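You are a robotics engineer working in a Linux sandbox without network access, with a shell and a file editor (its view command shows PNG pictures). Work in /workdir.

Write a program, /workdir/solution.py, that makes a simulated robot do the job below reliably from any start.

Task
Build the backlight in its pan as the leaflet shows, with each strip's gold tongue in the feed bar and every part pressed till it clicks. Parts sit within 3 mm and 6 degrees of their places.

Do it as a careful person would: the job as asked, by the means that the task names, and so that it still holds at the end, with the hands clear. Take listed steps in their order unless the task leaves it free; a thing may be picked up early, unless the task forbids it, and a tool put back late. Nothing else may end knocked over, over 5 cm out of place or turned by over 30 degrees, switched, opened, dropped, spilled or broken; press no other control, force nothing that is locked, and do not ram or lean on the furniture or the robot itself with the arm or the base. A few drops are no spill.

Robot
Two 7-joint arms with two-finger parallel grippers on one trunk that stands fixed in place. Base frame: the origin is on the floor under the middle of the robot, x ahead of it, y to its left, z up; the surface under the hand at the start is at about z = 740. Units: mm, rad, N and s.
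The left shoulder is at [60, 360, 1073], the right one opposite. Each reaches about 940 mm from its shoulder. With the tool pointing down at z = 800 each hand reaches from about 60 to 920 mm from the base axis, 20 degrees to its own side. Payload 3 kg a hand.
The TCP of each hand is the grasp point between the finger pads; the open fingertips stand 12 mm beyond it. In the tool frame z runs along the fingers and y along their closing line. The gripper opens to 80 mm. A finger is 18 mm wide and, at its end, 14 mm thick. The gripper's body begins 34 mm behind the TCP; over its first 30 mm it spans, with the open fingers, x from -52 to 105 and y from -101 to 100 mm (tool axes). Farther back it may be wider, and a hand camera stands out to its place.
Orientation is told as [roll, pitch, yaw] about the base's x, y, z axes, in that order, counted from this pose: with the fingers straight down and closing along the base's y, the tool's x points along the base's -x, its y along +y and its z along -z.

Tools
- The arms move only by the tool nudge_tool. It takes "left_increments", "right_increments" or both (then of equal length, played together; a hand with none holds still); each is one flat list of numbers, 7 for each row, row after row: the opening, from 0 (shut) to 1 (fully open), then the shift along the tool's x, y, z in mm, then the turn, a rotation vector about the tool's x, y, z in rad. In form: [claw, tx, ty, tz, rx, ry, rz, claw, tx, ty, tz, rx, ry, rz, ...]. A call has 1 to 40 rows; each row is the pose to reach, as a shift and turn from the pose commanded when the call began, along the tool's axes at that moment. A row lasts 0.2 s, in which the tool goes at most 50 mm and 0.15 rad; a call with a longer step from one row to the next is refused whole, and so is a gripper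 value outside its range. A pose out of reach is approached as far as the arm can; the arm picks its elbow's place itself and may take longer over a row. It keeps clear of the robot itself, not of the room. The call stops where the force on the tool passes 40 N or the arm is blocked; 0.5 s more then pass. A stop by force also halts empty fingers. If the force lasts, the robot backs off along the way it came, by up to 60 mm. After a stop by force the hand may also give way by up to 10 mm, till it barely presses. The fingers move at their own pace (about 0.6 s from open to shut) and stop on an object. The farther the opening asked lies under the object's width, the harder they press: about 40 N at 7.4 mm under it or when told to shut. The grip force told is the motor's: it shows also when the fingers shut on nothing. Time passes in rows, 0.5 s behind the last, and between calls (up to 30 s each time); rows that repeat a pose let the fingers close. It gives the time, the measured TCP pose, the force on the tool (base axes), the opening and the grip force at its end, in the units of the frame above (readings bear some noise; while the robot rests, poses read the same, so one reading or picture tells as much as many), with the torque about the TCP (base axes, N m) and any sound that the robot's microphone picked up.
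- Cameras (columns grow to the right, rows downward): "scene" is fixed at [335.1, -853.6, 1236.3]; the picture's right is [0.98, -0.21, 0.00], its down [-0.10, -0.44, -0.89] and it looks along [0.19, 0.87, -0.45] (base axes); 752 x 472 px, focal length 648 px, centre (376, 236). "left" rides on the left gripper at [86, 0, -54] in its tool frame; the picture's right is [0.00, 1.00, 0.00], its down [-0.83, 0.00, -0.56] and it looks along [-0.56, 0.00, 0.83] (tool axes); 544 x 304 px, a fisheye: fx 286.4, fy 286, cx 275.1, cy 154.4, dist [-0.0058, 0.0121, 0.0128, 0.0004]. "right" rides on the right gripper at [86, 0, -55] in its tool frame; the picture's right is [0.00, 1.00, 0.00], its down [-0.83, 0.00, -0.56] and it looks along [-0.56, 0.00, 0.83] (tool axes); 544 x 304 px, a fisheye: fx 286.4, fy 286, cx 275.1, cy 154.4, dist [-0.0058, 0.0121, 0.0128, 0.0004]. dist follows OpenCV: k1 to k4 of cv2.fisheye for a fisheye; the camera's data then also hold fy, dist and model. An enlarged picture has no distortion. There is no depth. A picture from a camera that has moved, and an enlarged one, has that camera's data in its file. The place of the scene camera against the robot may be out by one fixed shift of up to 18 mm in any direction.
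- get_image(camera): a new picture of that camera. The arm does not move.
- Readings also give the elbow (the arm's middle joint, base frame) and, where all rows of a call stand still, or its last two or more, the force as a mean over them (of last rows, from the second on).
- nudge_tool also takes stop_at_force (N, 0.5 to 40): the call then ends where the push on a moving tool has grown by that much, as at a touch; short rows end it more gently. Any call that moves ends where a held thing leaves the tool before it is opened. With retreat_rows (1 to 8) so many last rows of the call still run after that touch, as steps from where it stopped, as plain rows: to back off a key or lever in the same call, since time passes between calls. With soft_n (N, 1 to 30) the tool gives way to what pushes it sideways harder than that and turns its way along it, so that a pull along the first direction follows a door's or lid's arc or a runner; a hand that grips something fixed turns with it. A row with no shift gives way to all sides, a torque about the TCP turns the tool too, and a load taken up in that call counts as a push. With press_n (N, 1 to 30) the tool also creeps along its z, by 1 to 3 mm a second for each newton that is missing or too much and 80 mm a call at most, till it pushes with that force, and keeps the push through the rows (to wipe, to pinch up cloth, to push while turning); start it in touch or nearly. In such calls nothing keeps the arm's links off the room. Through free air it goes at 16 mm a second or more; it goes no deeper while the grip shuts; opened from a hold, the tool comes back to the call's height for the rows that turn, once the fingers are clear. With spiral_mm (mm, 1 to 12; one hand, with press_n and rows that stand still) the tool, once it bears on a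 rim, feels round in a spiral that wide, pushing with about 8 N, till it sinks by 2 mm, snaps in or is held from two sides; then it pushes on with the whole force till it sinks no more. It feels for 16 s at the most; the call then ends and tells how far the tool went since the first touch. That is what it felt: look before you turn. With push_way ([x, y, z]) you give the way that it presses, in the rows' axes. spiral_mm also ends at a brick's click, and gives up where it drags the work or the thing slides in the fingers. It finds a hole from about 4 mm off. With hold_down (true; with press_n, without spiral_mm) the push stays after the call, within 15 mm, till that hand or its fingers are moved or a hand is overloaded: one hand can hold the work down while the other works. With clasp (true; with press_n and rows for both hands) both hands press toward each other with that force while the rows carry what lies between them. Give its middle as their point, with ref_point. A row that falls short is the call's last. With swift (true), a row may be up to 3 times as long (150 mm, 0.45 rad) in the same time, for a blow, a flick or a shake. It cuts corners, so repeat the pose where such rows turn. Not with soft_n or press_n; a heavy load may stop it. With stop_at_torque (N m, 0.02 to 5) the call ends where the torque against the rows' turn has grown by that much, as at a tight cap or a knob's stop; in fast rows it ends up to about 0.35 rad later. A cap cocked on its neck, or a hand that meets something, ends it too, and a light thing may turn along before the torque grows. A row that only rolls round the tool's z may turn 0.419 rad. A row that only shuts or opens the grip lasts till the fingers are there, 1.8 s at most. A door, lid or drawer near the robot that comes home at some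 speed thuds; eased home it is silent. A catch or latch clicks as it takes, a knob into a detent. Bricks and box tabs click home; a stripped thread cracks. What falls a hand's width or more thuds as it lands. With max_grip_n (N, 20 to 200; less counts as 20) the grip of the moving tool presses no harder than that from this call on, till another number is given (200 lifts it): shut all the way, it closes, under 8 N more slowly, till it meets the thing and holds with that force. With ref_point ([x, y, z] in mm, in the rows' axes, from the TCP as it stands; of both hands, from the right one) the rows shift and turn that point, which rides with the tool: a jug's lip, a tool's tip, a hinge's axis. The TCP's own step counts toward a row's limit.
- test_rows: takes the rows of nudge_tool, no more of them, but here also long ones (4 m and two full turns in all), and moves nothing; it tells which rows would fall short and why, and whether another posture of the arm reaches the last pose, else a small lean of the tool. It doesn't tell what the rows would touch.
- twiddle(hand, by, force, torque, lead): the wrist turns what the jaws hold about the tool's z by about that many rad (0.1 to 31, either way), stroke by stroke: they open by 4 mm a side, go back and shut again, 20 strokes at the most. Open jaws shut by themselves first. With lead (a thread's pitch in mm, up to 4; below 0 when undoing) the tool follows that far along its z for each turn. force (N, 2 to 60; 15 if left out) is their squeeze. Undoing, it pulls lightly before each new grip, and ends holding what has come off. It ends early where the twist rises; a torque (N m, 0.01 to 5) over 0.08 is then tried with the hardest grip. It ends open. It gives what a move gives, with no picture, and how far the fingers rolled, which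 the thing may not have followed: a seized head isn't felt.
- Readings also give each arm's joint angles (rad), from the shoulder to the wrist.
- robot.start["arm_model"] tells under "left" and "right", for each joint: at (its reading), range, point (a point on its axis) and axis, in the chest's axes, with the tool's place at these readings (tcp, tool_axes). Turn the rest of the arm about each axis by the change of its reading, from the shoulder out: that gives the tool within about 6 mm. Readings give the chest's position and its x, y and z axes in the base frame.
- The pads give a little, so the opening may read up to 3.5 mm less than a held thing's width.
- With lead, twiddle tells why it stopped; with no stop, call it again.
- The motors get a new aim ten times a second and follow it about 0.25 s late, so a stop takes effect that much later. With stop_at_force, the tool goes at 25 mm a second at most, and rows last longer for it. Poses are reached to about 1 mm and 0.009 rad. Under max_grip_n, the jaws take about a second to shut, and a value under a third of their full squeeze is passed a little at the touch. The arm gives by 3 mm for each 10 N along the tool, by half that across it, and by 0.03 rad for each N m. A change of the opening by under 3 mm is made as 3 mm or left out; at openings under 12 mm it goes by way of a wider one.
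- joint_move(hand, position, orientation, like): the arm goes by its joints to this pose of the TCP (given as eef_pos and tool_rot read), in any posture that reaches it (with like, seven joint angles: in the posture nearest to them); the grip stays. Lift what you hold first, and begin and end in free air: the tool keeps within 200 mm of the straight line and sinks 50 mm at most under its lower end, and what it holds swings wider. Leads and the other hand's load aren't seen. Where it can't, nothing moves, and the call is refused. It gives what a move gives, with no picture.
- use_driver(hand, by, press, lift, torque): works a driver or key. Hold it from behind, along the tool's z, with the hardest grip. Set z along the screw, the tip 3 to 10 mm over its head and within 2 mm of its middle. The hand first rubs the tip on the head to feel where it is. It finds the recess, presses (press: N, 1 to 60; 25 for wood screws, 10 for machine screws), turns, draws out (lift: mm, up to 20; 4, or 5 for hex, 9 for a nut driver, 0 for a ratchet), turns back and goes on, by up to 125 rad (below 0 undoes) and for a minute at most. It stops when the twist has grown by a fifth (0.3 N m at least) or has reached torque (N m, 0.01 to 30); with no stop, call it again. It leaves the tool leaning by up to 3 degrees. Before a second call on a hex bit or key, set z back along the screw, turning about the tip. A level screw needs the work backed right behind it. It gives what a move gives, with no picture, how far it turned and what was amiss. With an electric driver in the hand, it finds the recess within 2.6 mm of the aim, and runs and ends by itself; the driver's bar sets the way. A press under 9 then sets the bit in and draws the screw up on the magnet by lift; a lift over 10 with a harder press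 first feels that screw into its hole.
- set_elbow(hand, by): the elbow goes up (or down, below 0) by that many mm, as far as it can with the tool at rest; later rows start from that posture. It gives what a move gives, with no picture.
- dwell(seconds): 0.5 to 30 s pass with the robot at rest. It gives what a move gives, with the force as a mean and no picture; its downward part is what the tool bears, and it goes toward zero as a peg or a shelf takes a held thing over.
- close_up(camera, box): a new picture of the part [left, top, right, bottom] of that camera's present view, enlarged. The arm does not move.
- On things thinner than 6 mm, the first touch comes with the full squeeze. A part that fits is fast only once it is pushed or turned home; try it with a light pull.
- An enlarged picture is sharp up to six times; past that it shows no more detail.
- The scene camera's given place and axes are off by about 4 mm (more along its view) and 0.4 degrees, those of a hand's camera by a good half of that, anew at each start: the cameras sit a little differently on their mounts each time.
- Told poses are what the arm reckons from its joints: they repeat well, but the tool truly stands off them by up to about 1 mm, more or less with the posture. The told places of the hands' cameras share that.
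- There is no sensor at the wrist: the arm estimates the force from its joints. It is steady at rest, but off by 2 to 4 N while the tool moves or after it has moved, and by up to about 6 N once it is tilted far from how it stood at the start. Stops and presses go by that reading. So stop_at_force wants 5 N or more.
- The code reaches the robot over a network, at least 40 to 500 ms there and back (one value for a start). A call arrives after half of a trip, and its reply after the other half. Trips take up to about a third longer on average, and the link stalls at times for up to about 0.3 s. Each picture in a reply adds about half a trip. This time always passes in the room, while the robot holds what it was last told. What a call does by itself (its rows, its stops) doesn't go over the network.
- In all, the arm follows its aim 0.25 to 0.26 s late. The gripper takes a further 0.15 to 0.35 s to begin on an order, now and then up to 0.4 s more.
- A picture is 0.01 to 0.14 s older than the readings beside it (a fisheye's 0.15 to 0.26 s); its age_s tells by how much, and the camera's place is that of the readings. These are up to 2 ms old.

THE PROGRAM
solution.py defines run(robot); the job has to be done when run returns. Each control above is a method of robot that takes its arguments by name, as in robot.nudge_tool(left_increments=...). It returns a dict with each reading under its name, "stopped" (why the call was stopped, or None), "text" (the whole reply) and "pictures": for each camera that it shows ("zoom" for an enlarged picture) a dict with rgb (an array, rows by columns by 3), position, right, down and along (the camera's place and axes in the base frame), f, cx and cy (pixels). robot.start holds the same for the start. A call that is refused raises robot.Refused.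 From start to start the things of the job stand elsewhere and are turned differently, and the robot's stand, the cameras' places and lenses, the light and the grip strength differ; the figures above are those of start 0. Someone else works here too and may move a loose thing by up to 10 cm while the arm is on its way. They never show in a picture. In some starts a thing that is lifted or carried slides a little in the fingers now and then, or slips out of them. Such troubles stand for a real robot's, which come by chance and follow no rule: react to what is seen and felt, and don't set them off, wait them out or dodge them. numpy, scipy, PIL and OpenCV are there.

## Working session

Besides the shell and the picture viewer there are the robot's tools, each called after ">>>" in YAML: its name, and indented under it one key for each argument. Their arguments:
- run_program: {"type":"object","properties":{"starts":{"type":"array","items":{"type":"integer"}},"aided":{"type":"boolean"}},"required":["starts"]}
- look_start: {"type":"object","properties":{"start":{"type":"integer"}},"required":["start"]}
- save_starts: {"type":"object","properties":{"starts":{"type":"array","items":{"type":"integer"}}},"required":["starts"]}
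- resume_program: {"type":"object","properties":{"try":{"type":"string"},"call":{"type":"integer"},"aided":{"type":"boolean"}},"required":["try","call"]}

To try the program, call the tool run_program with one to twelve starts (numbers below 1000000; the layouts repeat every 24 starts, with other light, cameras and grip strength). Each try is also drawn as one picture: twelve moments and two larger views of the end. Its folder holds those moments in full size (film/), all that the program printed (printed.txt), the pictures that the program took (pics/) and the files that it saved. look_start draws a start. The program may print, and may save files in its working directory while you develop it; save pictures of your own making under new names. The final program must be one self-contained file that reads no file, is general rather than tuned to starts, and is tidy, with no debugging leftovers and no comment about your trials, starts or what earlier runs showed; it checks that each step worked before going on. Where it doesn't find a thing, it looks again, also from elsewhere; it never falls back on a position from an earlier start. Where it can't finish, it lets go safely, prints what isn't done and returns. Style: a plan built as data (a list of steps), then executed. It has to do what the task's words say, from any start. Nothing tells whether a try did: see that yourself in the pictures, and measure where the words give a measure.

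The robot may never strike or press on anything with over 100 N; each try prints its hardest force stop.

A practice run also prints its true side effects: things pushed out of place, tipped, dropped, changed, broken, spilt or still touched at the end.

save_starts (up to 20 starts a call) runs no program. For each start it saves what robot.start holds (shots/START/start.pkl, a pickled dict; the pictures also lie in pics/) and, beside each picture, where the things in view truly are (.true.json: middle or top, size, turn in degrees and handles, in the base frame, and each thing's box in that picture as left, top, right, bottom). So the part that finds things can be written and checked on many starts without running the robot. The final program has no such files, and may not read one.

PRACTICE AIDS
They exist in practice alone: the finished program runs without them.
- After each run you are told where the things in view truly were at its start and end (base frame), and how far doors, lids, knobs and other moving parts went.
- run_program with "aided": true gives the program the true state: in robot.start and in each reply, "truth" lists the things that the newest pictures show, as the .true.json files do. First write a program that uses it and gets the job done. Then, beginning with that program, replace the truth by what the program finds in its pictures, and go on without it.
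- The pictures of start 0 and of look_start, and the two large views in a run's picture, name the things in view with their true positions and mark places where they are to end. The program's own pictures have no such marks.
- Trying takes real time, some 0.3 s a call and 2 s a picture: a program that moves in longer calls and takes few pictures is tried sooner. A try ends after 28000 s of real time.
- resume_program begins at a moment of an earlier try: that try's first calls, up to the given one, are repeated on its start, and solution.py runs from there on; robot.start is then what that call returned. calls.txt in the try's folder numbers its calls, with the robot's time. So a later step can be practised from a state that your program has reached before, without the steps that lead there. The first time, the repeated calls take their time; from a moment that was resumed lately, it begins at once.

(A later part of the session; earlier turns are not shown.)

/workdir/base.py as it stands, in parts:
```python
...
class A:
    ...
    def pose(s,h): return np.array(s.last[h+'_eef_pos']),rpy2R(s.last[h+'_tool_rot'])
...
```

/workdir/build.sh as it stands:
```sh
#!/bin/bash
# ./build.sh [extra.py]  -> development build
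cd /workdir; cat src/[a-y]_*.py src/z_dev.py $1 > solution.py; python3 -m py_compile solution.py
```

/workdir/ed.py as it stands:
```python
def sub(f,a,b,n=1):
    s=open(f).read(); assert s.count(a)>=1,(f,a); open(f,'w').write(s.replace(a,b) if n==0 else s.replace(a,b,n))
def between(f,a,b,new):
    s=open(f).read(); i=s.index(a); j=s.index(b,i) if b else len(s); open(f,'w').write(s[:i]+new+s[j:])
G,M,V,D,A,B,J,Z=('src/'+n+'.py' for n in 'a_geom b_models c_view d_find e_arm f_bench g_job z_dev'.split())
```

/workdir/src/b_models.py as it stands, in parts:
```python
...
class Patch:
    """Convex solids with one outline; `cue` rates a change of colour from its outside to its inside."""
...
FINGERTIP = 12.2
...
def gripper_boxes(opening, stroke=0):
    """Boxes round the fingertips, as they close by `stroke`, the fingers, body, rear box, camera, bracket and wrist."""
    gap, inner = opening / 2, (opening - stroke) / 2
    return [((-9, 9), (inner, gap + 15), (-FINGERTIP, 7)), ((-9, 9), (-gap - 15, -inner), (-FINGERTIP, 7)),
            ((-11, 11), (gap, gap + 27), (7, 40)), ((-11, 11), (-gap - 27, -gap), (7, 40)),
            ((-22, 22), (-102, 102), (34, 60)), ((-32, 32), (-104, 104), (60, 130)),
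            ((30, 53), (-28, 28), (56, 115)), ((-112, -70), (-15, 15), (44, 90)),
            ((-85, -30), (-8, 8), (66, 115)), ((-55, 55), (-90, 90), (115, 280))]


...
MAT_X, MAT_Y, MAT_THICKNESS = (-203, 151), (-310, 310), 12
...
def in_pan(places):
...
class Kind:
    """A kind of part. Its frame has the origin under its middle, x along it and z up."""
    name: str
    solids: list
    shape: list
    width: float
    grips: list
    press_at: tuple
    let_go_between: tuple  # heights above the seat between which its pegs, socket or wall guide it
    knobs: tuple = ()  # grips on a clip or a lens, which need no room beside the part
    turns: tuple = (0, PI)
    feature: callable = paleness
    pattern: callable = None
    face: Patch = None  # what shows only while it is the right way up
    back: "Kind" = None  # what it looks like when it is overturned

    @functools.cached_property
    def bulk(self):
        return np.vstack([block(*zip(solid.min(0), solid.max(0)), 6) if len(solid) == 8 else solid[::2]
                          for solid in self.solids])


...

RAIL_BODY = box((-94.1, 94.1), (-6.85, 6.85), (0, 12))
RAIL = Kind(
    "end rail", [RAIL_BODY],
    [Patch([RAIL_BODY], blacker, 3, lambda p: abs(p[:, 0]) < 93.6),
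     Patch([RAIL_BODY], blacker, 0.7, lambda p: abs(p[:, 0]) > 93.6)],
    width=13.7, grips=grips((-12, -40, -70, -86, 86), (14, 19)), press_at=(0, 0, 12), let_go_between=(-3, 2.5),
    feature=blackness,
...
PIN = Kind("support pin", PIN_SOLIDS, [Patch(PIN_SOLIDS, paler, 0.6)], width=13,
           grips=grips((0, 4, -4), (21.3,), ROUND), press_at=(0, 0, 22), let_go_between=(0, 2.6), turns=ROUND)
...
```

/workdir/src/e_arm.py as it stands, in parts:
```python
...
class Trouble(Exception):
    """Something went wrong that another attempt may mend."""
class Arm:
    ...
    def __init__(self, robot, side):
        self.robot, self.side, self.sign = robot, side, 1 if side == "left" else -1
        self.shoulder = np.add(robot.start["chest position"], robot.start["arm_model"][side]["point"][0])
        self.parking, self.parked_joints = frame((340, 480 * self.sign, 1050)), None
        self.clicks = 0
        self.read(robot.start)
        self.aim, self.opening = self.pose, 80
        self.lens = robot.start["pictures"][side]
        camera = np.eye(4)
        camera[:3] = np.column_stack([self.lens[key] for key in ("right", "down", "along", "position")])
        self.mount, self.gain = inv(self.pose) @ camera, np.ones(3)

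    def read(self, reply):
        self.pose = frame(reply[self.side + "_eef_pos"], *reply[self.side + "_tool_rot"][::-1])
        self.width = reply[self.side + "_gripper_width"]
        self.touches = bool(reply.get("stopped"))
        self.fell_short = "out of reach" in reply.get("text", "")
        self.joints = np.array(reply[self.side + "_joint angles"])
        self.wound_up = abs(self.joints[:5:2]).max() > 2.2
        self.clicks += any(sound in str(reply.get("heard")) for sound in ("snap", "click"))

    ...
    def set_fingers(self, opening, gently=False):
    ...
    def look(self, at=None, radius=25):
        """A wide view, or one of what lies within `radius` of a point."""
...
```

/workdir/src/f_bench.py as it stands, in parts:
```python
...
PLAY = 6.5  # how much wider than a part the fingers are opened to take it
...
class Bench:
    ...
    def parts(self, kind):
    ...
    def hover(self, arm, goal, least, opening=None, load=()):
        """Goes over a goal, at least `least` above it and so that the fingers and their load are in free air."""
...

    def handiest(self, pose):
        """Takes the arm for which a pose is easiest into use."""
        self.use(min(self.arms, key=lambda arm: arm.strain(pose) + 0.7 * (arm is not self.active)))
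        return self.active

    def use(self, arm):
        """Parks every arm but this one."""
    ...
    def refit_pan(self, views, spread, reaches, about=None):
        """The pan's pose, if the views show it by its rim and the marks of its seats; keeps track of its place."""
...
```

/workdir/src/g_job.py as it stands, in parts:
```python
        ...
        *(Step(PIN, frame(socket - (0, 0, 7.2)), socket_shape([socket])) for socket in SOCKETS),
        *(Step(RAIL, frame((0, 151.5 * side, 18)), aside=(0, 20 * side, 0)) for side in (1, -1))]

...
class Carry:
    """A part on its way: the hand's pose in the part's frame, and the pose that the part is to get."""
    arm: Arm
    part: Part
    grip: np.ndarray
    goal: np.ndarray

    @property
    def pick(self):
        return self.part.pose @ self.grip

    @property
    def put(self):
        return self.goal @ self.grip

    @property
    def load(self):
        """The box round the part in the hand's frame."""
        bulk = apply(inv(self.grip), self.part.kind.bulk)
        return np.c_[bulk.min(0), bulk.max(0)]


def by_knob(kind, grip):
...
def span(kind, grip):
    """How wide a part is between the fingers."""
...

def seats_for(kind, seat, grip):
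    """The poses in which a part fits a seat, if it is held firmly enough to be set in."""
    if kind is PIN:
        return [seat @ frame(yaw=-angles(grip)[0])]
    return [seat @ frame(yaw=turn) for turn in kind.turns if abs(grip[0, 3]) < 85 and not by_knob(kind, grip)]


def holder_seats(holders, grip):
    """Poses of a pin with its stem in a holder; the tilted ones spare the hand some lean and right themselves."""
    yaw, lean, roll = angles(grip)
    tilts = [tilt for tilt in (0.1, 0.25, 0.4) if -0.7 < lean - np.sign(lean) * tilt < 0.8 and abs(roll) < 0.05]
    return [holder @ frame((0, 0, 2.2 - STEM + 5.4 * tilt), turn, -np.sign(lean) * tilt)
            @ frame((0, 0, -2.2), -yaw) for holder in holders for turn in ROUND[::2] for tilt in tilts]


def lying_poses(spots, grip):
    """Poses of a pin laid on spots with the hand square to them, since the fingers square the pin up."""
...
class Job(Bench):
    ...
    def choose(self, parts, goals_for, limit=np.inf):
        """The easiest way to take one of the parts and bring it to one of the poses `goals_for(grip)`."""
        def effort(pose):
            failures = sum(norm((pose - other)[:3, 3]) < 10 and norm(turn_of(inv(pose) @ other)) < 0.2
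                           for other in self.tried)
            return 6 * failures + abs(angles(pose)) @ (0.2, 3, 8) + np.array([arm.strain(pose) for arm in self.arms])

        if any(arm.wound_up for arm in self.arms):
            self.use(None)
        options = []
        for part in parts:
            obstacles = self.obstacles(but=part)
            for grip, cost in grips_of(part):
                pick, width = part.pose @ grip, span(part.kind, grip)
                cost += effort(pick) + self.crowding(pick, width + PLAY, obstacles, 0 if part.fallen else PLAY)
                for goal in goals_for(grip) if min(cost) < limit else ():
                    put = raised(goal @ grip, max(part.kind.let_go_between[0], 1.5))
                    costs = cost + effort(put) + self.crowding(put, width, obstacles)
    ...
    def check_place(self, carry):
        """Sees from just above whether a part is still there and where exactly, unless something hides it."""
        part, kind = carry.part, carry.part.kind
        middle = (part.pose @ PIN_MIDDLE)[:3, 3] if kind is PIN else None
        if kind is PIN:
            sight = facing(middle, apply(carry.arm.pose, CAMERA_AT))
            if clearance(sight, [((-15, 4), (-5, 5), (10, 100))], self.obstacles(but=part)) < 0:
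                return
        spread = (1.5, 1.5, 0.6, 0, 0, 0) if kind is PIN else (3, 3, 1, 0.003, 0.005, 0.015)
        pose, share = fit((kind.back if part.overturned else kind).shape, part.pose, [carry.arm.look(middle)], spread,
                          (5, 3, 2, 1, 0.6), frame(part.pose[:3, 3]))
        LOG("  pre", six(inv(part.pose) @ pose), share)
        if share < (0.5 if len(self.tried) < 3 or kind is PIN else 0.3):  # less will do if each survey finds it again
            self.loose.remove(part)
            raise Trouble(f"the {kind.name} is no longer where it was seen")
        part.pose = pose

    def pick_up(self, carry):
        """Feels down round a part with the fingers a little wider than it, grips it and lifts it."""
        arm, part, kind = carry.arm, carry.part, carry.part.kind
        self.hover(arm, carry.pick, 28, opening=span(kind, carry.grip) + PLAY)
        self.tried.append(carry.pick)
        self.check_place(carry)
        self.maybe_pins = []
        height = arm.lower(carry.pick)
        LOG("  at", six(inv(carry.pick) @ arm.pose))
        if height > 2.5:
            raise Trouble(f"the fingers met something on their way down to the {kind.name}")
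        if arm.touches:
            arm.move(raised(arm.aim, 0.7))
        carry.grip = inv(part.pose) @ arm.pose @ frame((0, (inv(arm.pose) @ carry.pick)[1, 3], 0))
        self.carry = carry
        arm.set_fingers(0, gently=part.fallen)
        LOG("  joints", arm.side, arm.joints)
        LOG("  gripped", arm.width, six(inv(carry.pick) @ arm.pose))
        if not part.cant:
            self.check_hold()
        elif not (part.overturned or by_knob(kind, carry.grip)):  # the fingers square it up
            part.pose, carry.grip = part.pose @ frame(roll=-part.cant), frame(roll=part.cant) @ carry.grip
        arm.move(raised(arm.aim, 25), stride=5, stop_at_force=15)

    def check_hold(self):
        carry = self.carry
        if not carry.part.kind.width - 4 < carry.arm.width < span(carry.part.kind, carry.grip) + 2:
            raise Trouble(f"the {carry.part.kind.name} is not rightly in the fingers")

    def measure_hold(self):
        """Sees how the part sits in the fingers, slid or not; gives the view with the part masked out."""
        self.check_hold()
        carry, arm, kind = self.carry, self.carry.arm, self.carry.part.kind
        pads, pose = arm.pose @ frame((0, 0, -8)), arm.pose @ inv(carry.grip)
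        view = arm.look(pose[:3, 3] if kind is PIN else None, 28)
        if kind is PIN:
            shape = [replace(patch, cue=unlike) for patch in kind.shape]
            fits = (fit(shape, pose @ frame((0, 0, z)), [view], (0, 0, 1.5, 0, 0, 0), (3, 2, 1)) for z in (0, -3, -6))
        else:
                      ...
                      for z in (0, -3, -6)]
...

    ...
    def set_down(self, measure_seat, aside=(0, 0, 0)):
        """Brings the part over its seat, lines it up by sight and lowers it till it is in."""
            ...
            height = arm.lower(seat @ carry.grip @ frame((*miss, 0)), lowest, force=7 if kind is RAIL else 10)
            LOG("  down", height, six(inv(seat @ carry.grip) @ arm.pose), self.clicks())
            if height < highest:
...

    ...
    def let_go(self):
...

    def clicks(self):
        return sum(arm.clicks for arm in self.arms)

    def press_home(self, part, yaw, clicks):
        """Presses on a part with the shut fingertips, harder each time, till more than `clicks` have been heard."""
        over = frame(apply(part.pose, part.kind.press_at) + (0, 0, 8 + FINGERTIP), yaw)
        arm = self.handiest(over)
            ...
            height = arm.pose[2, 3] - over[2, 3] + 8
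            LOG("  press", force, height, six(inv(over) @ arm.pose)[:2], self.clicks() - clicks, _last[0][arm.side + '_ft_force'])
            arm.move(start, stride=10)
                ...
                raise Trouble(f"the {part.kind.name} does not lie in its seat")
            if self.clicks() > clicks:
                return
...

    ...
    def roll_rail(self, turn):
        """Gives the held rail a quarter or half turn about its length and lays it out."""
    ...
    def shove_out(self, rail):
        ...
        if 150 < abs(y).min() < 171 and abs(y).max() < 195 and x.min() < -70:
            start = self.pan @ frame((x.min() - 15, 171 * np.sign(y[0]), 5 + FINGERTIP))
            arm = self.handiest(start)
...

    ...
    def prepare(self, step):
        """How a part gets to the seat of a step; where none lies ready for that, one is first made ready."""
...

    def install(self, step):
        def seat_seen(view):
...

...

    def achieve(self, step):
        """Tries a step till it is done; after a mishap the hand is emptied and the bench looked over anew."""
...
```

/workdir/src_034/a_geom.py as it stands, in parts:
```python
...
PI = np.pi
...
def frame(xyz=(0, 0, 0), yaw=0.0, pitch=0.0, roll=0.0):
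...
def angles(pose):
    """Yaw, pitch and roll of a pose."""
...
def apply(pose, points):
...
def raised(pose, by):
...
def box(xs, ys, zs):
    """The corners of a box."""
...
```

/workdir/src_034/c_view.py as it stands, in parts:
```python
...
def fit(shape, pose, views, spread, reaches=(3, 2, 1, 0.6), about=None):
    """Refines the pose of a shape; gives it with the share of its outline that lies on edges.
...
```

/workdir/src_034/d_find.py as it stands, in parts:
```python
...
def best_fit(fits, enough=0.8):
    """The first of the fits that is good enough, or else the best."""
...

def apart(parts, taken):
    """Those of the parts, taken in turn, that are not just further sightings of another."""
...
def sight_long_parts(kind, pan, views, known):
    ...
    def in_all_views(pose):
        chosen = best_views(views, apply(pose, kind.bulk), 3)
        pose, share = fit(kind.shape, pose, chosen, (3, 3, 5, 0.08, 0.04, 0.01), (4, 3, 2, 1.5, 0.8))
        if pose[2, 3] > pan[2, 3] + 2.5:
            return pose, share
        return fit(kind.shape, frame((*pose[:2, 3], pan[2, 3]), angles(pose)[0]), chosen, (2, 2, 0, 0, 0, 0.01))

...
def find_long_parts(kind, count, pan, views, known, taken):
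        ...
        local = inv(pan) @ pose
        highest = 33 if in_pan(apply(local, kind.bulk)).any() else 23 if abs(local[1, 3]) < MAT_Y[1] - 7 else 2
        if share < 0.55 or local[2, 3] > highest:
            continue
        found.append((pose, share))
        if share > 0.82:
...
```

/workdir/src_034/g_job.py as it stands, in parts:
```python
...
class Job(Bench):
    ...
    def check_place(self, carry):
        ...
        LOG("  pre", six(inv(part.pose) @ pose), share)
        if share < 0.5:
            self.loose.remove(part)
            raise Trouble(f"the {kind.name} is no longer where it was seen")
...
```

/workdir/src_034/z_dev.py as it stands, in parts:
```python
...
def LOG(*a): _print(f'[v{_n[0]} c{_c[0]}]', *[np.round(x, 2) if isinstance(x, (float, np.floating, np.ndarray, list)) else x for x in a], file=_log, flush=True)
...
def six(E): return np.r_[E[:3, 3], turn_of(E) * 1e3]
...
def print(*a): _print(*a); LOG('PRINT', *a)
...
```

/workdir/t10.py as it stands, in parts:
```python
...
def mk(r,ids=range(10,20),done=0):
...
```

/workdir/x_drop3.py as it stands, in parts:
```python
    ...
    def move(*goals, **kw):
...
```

```bash
cd /workdir && cat t10.py | head -20 && python - <<'P'
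from ed import *
sub(M,"""    return [((-9, 9), (inner, gap + 15), (-FINGERTIP, 7)), ((-9, 9), (-gap - 15, -inner), (-FINGERTIP, 7)),""","""    return [((-9, 9), (inner, gap + 15), (-FINGERTIP, 9)), ((-9, 9), (-gap - 15, -inner), (-FINGERTIP, 9)),""")
sub(D,"""        highest = 33 if in_pan(apply(local, kind.bulk)).any() else 23 if abs(local[1, 3]) < MAT_Y[1] - 7 else 2
        if share < 0.55 or local[2, 3] > highest:
            continue
""","""        places = apply(local, kind.bulk)
        highest = 33 if in_pan(places).any() else 23 if abs(local[1, 3]) < MAT_Y[1] - 7 else 2
        is_far_wall = kind is RAIL and places[:, 0].min() > 60 and abs(local[1, 3]) < 120  # dark on its inner side
        if share < 0.55 or local[2, 3] > highest or is_far_wall:
            continue
""")
sub(J,"aside=(0, 20 * side, 0)","aside=(0, 44 * side, 0)")
between(J,"def seats_for","def holder_seats",'''def seats_for(kind, seat, grip):
    """The poses in which a part fits a seat, if it is held firmly and so that the camera sees enough of the pan."""
    if kind is PIN:
        return [seat @ frame(yaw=-angles(grip)[0])]
    loose = abs(grip[0, 3]) > 84 or by_knob(kind, grip)
    blind = kind is RAIL and grip[2, 2] < 0.99 and abs(grip[0, 3]) < 30
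    return [] if loose or blind else [seat @ frame(yaw=turn) for turn in kind.turns]


def lies_in(part, seat):
    """Whether a loose part lies so in a seat that it only needs pressing."""
    offsets = [apply(seat @ frame(yaw=turn), part.kind.bulk) - part.bulk for turn in part.kind.turns]
    return any((abs(offset).max(0) < (1.3, 1.3, part.kind.let_go_between[0])).all() for offset in offsets)


''')
between(J,"        carry.grip = inv(part.pose) @ arm.pose @ frame((0, (inv","    def check_hold",'''        carry.grip = inv(part.pose) @ arm.pose @ frame((0, (inv(arm.pose) @ carry.pick)[1, 3], 0))
        arm.set_fingers(0, gently=part.fallen)
        LOG("  joints", arm.side, arm.joints)
        LOG("  gripped", arm.width, six(inv(carry.pick) @ arm.pose))
        if not (arm.width > 5 if part.cant else carry.is_held):
            arm.set_fingers(opening)
            raise Trouble(f"the fingers did not get hold of the {kind.name}")
        self.carry = carry
        if part.cant and not (part.overturned or by_knob(kind, carry.grip)):  # the fingers square it up
            part.pose, carry.grip = part.pose @ frame(roll=-part.cant), frame(roll=part.cant) @ carry.grip
        arm.move(raised(arm.aim, 25), stride=5, stop_at_force=15)

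''')
between(J,"    def check_hold","    def measure_hold","")
sub(J,"""        self.check_hold()
        carry, arm, kind = self.carry, self.carry.arm, self.carry.part.kind
""","""        carry, arm, kind = self.carry, self.carry.arm, self.carry.part.kind
        if not carry.is_held:
            raise Trouble(f"the {kind.name} has slipped")
""")
sub(J,"""        self.hover(arm, carry.pick, 28, opening=span(kind, carry.grip) + PLAY)
""","""        opening = span(kind, carry.grip) + PLAY
        self.hover(arm, carry.pick, 28, opening)
""")
sub(J,"""    @property
    def load(self):""","""    @property
    def is_held(self):
        return self.part.kind.width - 4 < self.arm.width < span(self.part.kind, self.grip) + 2

    @property
    def load(self):""")
sub(J,"171 * np.sign(y[0]), 5 + FINGERTIP","183 * np.sign(y[0]), 6 + FINGERTIP")
between(J,"    def install","    def achieve",'''    def set_in(self, step):
        """Fetches a part and leaves it lying in its seat."""
        def seat_seen(view):
            pan = self.refit_pan([view], (1.5, 1.5, 0.4, 0, 0, 0.004), (2.5, 1.5, 1, 0.6), frame(view.hand_pose[:3, 3]))
            return (self.pan if pan is None else pan) @ seat

        carry = self.prepare(step)
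        self.pick_up(carry)
        if step.kind is RAIL and carry.arm.width < RAIL.width - 1.4:
            self.roll_rail(PI / 2)
            raise Trouble("the end rail lay on its side")
        seat = inv(self.pan) @ carry.goal
        self.listen()
        self.set_down(seat_seen, step.aside)
        self.let_go()
        return carry.part, angles(carry.put)[0]

    def install(self, step):
        self.listen()
        lying = [part for part in self.parts(step.kind) if lies_in(part, self.pan @ step.seat)]
        part, yaw = (lying[0], 0) if lying else self.set_in(step)
        self.press_home(part, yaw)
        self.loose.remove(part)
        self.done.append(step)
        self.tried = []

''')
between(J,"    def clicks(self)","        over = frame(apply",'''    def listen(self):
        """Forgets the clicks heard so far."""
        for arm in self.arms:
            arm.heard_click = False

    def press_home(self, part, yaw):
        """Presses on a part with the shut fingertips, harder each time, till its click has been heard."""
''')
sub(J,"            if self.clicks() > clicks:","            if any(each.heard_click for each in self.arms):")
sub(J,"self.clicks() - clicks, _last","sum(a.heard_click for a in self.arms), _last")
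sub(J,"@ arm.pose), self.clicks())","@ arm.pose), arm.heard_click)")
sub(A,"self.clicks = 0","self.heard_click = False")
sub(A,"self.clicks += any(","self.heard_click |= any(")
P
grep -n "clicks\|check_hold" src/*.py; python - <<'P'
import numpy as np
print(np.arange(-108,109,13.5))
P
```

```text
from dev import *
import sys
class Fake:
    class Refused(Exception): pass
    def __init__(s,n): s.start=pickle.load(open(f'shots/{n}/start.pkl','rb'))
    def test_rows(s,**k): return {'text':'every row is in reach'}
def mk(r,ids=range(10,20),done=0):
    j=Job(Fake(int(r.split('_')[1])%24),PLAN); V=[lv(r,i) for i in ids]; j.pan=V[0].pan; j.done=PLAN[:done]
    it=iter(V); j.view_from=lambda *a: next(it); j.travel=lambda *a,**k:None
    for a in j.arms: a.untangle=lambda:None
    j.look_over(0); return j
if __name__=='__main__':
  for r in sys.argv[1:]:
    j=mk(r)
    for st in PLAN:
        t=time.time(); P=j.parts(PIN) if st.kind is PIN else j.next_parts(st.kind)
        if st is PLAN[9]:
            for xyz,h,tilt in (((-144.8,-28.5,6.5),.4,PI/2),((-215.5,-225.8,-5.5),2.14,PI/2),((-219.6,-134,-5.5),3.12,PI/2),((-185,-199,8.2),1,2.34),((4,-76,9.5),3.1,PI/2),((50,-67,11),-1.57,2.34),((-104.6,-100,6.5),1.57,PI/2),((-175,240,6.5),0.2,PI/2)):
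                P[0].pose=j.pan@frame(xyz,h,tilt)@inv(PIN_MIDDLE); j.pick_up=j.set_down=j.let_go=lambda *a:None; j.lay_down=lambda:print('   relay',end=' ')
                t=time.time(); j.stand_up(P,20); print(round(time.time()-t,1))
src/g_job.py:300:        """Forgets the clicks heard so far."""
[-108.   -94.5  -81.   -67.5  -54.   -40.5  -27.   -13.5    0.    13.5
   27.    40.5   54.    67.5   81.    94.5  108. ]
```

```bash
cd /workdir && export OMP_NUM_THREADS=1 OPENBLAS_NUM_THREADS=1 && sed -i 's/(-12, -40, -70, -86, 86)/(-12, -40, -70, -87, 87)/' src/b_models.py && cat > t28.py <<'E'
from t10 import *
import dev
dev.LOG=lambda *a:None
def DBG(name,pan,found):
    if name=='end rail': print('   ',' | '.join(f"{(inv(pan)@p)[:3,3].round().astype(int)} {np.degrees(angles(p)).round().astype(int)} {s:.2f}" for p,s in sorted(found,key=lambda r:-r[1])[:4]))
dev.DEBUG=DBG
for a in sys.argv[1:]:
    r,e,d=a.split(':'); e=int(e); print(a); j=mk(r,range(e-9,e+1),int(d))
E
python t28.py 038_284:75:10 038_284:86:10 038_270:71:10 038_270:82:10 038_266:78:10 > o1.txt & python t28.py 038_266:89:10 038_286:107:11 038_286:118:11 037_257:33:10 038_272:72:10 > o2.txt; wait; cat o1.txt o2.txt | sed 's/  */ /g'
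```

```text
038_284:75:10
 [ 1 -289 0] [0 0 0] 0.98 | [-1 55 15] [ 0 0 -5] 0.58
038_284:86:10
 [ 1 -288 0] [0 0 0] 0.93
038_270:71:10
 [ -84 -284 0] [1 0 0] 0.96 | [ -1 -141 18] [0 0 7] 0.61
038_270:82:10
 [ -84 -283 0] [1 0 0] 0.96 | [ -1 170 0] [-1 0 0] 0.65 | [ -1 170 0] [-1 0 0] 0.65 | [ -1 170 0] [179 0 0] 0.65
038_266:78:10
 [ 80 -279 0] [4 0 0] 0.87 | [ 1 174 3] [ 0 0 34] 0.71 | [ 1 174 3] [ 0 0 34] 0.70
038_266:89:10
 [ 80 -279 0] [4 0 0] 0.90 | [ 2 172 0] [0 0 0] 0.59 | [ 2 171 0] [0 0 0] 0.59 | [ 2 171 0] [0 0 0] 0.56
038_286:107:11
 [ -5 142 8] [-1 -1 -2] 0.67
038_286:118:11
 [ 31 -172 0] [0 0 0] 0.63 | [ 31 -172 0] [0 0 0] 0.63 | [ 31 -171 0] [0 0 0] 0.57
037_257:33:10
 [ 2 172 6] [ 0 0 38] 0.90 | [ 7 197 11] [0 0 6] 0.64 | [ 2 168 4] [ 0 0 -5] 0.63 | [ 7 196 14] [0 0 5] 0.63
038_272:72:10
 [ 3 -288 0] [0 0 0] 0.97 | [ -1 141 16] [ 0 0 -9] 0.63 | [ -1 141 16] [ 0 0 -8] 0.63
```

```bash
cd /workdir && export OMP_NUM_THREADS=1 OPENBLAS_NUM_THREADS=1 && sed 's/^for a in sys.argv/B_=box((-94.1,94.1),(-5.8,5.8),(0,13.7))\nfor p in RAIL.shape: p.solids=[B_]\nfor a in sys.argv/' t28.py > t29.py; python t29.py 038_284:75:10 038_284:86:10 038_270:71:10 038_270:82:10 038_266:78:10 > o1.txt & python t29.py 038_266:89:10 038_286:107:11 038_286:118:11 037_257:33:10 038_272:72:10 > o2.txt; wait; cat o1.txt o2.txt | sed 's/  */ /g'
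```

```text
038_284:75:10
 [ 1 -288 0] [0 0 0] 0.91 | [-1 56 14] [-180 0 1] 0.62 | [-1 56 14] [ 0 0 -1] 0.62
038_284:86:10
 [ 1 -288 0] [0 0 0] 0.87 | [-1 56 14] [0 0 0] 0.60 | [-12 55 7] [ 1 -5 0] 0.56
038_270:71:10
 [ -2 170 0] [-1 0 0] 0.82 | [ -2 170 0] [-1 0 0] 0.81 | [ -84 -283 0] [1 0 0] 0.74 | [ -84 -283 0] [1 0 0] 0.74
038_270:82:10
 [ -2 170 0] [-1 0 0] 0.83 | [ -84 -283 0] [1 0 0] 0.70 | [ -84 -283 0] [1 0 0] 0.69
038_266:78:10
 [ 1 172 0] [0 0 0] 0.83 | [ 2 172 0] [0 0 0] 0.79 | [ 81 -279 0] [4 0 0] 0.73 | [ 80 -283 4] [ 4 0 -29] 0.72
038_266:89:10
 [ 2 171 0] [0 0 0] 0.82 | [ 80 -279 0] [4 0 0] 0.75 | [ 80 -279 0] [4 0 0] 0.74
038_286:107:11
 [ 29 -171 3] [0 0 3] 0.82 | [ 29 -171 3] [0 0 3] 0.82 | [ 29 -171 3] [0 0 2] 0.81
038_286:118:11
 [ 30 -172 0] [0 0 0] 0.88
037_257:33:10
 [ 7 196 13] [0 0 1] 0.91 | [ 2 164 6] [ 0 0 -42] 0.88 | [ 2 171 8] [0 0 9] 0.58
038_272:72:10
 [ 3 -287 0] [0 0 0] 0.80 | [ 3 -287 0] [0 0 0] 0.80 | [ 3 -287 0] [0 0 0] 0.80 | [ -1 139 16] [ 0 0 -25] 0.71
```

```bash
cd /workdir && export OMP_NUM_THREADS=1 OPENBLAS_NUM_THREADS=1 && python - <<'P'
from ed import *
sub(M,"""    back: "Kind" = None  # what it looks like when it is overturned
""","""    back: "Kind" = None  # what it looks like when it is overturned
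    side_shape: list = None  # its outline when it lies on its side
""")
between(M,"RAIL_BODY = box","    width=13.7",'''
def rail_shape(body):
    return [Patch([body], blacker, 3, lambda p: abs(p[:, 0]) < 93.6),
            Patch([body], blacker, 0.7, lambda p: abs(p[:, 0]) > 93.6)]


RAIL_BODY = box((-94.1, 94.1), (-6.85, 6.85), (0, 12))
RAIL = Kind(
    "end rail", [RAIL_BODY], rail_shape(RAIL_BODY), side_shape=rail_shape(box((-94.1, 94.1), (-5.8, 5.8), (0, 13.7))),
''')
sub(D,"""        pose, share = fit(kind.shape, pose, chosen, (3, 3, 5""","""        pose, share = fit_lying(kind, pose, chosen, (3, 3, 5""")
sub(D,"""        return fit(kind.shape, frame((*pose[:2, 3]""","""        return fit_lying(kind, frame((*pose[:2, 3]""")
sub(D,"def apart(",'''def fit_lying(kind, *terms):
    """Fits a part that may lie on its underside or on its side."""
    return best_fit(fit(shape, *terms) for shape in (kind.shape, kind.side_shape) if shape)


def apart(''')
between(J,"        pose, share = fit((kind.back if part.overturned",'        LOG("  pre"','''        pose, share = fit_lying(kind.back if part.overturned else kind, part.pose, [carry.arm.look(middle)], spread,
                                (5, 3, 2, 1, 0.6), frame(part.pose[:3, 3]))
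''')
between(J,"        if share < (0.5 if len","            self.loose.remove(part)","        if share < 0.5:\n")
P
python t28.py 038_284:75:10 038_284:86:10 038_270:71:10 038_270:82:10 038_266:78:10 > o1.txt & python t28.py 038_266:89:10 038_286:107:11 038_286:118:11 037_257:33:10 038_272:72:10 > o2.txt; wait; cat o1.txt o2.txt | sed 's/  */ /g'| cut -c1-120; for s in 276 282; do grep -B14 "no support pin is to" runs/038_start$s/log.txt | grep -v -E "parked|joints" | sed -e 's/  */ /g' | cut -c1-130 | tail -5; grep survey runs/038_start$s/log.txt | head -3| sed 's/.*bar//;s/.*trip//'; done; grep -B7 -A2 "does not get to its" runs/038_start286/log.txt | sed -e 's/  */ /g' | cut -c1-130
```

```text
038_284:75:10
 [ 1 -289 0] [0 0 0] 0.98 | [-1 56 14] [ 0 0 -1] 0.63
038_284:86:10
 [ 1 -288 0] [0 0 0] 0.93 | [-1 56 14] [-180 0 1] 0.59 | [-13 55 3] [0 0 1] 0.58
038_270:71:10
 [ -84 -284 0] [1 0 0] 0.96 | [ -2 170 0] [-1 0 0] 0.73 | [ -2 169 0] [0 0 0] 0.65 | [ -2 169 0] [0 0 0] 0.65
038_270:82:10
 [ -84 -283 0] [1 0 0] 0.96 | [ -2 170 0] [-1 0 0] 0.84
038_266:78:10
 [ 80 -279 0] [4 0 0] 0.87 | [ 1 172 0] [0 0 0] 0.83
038_266:89:10
 [ 80 -279 0] [4 0 0] 0.90 | [ 2 171 0] [0 0 0] 0.83
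038_286:107:11
 [ 29 -172 0] [0 0 0] 0.77 | [ -5 142 8] [-1 -1 -2] 0.67 | [ 29 -171 0] [-1 0 0] 0.60
038_286:118:11
 [ 30 -172 0] [0 0 0] 0.89
037_257:33:10
 [ 7 196 13] [0 0 1] 0.91 | [ 2 172 6] [ 0 0 38] 0.90 | [ 2 168 4] [ 0 0 -5] 0.63
038_272:72:10
 [ 3 -288 0] [0 0 0] 0.97 | [ -1 141 15] [ 0 0 -14] 0.76 | [ -1 141 16] [ 0 0 -8] 0.63
[v59 c334] pan [ 0.34 0.24 0.03 0. 0. -0.24] 0.58
[v59 c337] down 0.97 [ 0.41 0.21 0.97 2.01 -4. 3.94] 8
[v59 c345] press 24 -0.4 [0.8 1.23] 1 [-0.2 2.5 -0.8]
[v59 c346] support pin at (-48, -85) of the pan
[v59 c346] PRINT support pin at (-48, -85) of the pan: no support pin is to be seen
(-166,130,12)  pin(-128,-115,0)  pin(-153,-178,0)  pin(-158,-8,0)  pin(-128,20,0)  pin(-189,-20,0)
(-73,-3,16)  pin(-129,-115,0)  pin(-158,-8,0)  pin(-129,20,0)  pin(-155,-178,0)  pin(-190,-20,0)
[v69 c367] survey rail(2,-242,0) rail(2,-288,0)  pin(-179,39,0)
[v78 c355] pan [ 0.27 -0.25 0.03 0. 0. -0.57] 0.69
[v78 c360] down 1.13 [ 0.03 0.29 1.13 -4.99 -1.98 6.75] 8
[v78 c365] press 24 -0.22 [ 0.43 -1.21] 1 [-0.8 0.3 5.1]
[v78 c366] support pin at (-48, -85) of the pan
[v78 c366] PRINT support pin at (-48, -85) of the pan: no support pin is to be seen
(-166,129,12)  pin(-142,-114,0)  pin(-114,-264,0)  pin(-165,-260,0)  pin(-165,-4,0)  pin(-180,-85,0)
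(3,-194,12)  pin(-144,-113,0)  pin(-114,-263,0)  pin(-167,-260,0)  pin(-166,-4,0)  pin(-180,-85,0)
(3,-194,12)  pin(-114,-264,0)  pin(-144,-115,0)  pin(-166,-267,-18)  pin(-182,-85,0)  pin(-166,-4,0)
[v24 c109] at [ 0.24 -0.54 -0.59 4.64 -0.7 -4.93]
[v24 c110] joints left [ 2.5 -0.84 -2.33 2.06 -1.01 0.7 0.85]
[v24 c110] gripped 14.7 [ 0. -0.54 0.1 0. -0. 0. ]
[v24 c112] joints left [ 2.86 -1.55 -1.78 1.43 -1.53 1.37 -0.44]
[v25 c113] hold [-0.22 0.14 -0.17 -0.59 1.26 -3.76] 0.96
[v25 c113] pan [ 1.74 0.34 0.52 0. 0. -0.9 ] 0.67
[v25 c118] down 2.54 [ 0. 0.18 2.54 3.8 -6.99 5.35] 2
[v25 c125] PRINT light strip at (24, -2) of the pan: the left arm does not get to its goal
[v30 c137] parked left [ 0.82 -1.46 -0.94 2.71 -0.95 1.72 0.48]
[v30 c138] untangled [-0.04 -0.83 -0.34 2.81 -0.28 1.14 -0.17] [-0.3 -0.5 0.3 2. -0. -4. ]
```

```bash
cd /workdir && python - <<'P'
from ed import *
sub(J,"""        if any(arm.wound_up for arm in self.arms):
            self.use(None)
""","""        self.unwind()
""")
sub(B,'''    def handiest(self, pose):
        """Takes the arm for which a pose is easiest into use."""
''','''    def unwind(self):
        """Parks the arms if one has wound a joint nearly to its end."""
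        if any(arm.wound_up for arm in self.arms):
            self.use(None)

    def handiest(self, pose):
        """Takes the arm for which a pose is easiest into use."""
        self.unwind()
''')
P
./final.sh; ./build.sh x_drop3.py
```

```text
unused set()
1609 lines
```

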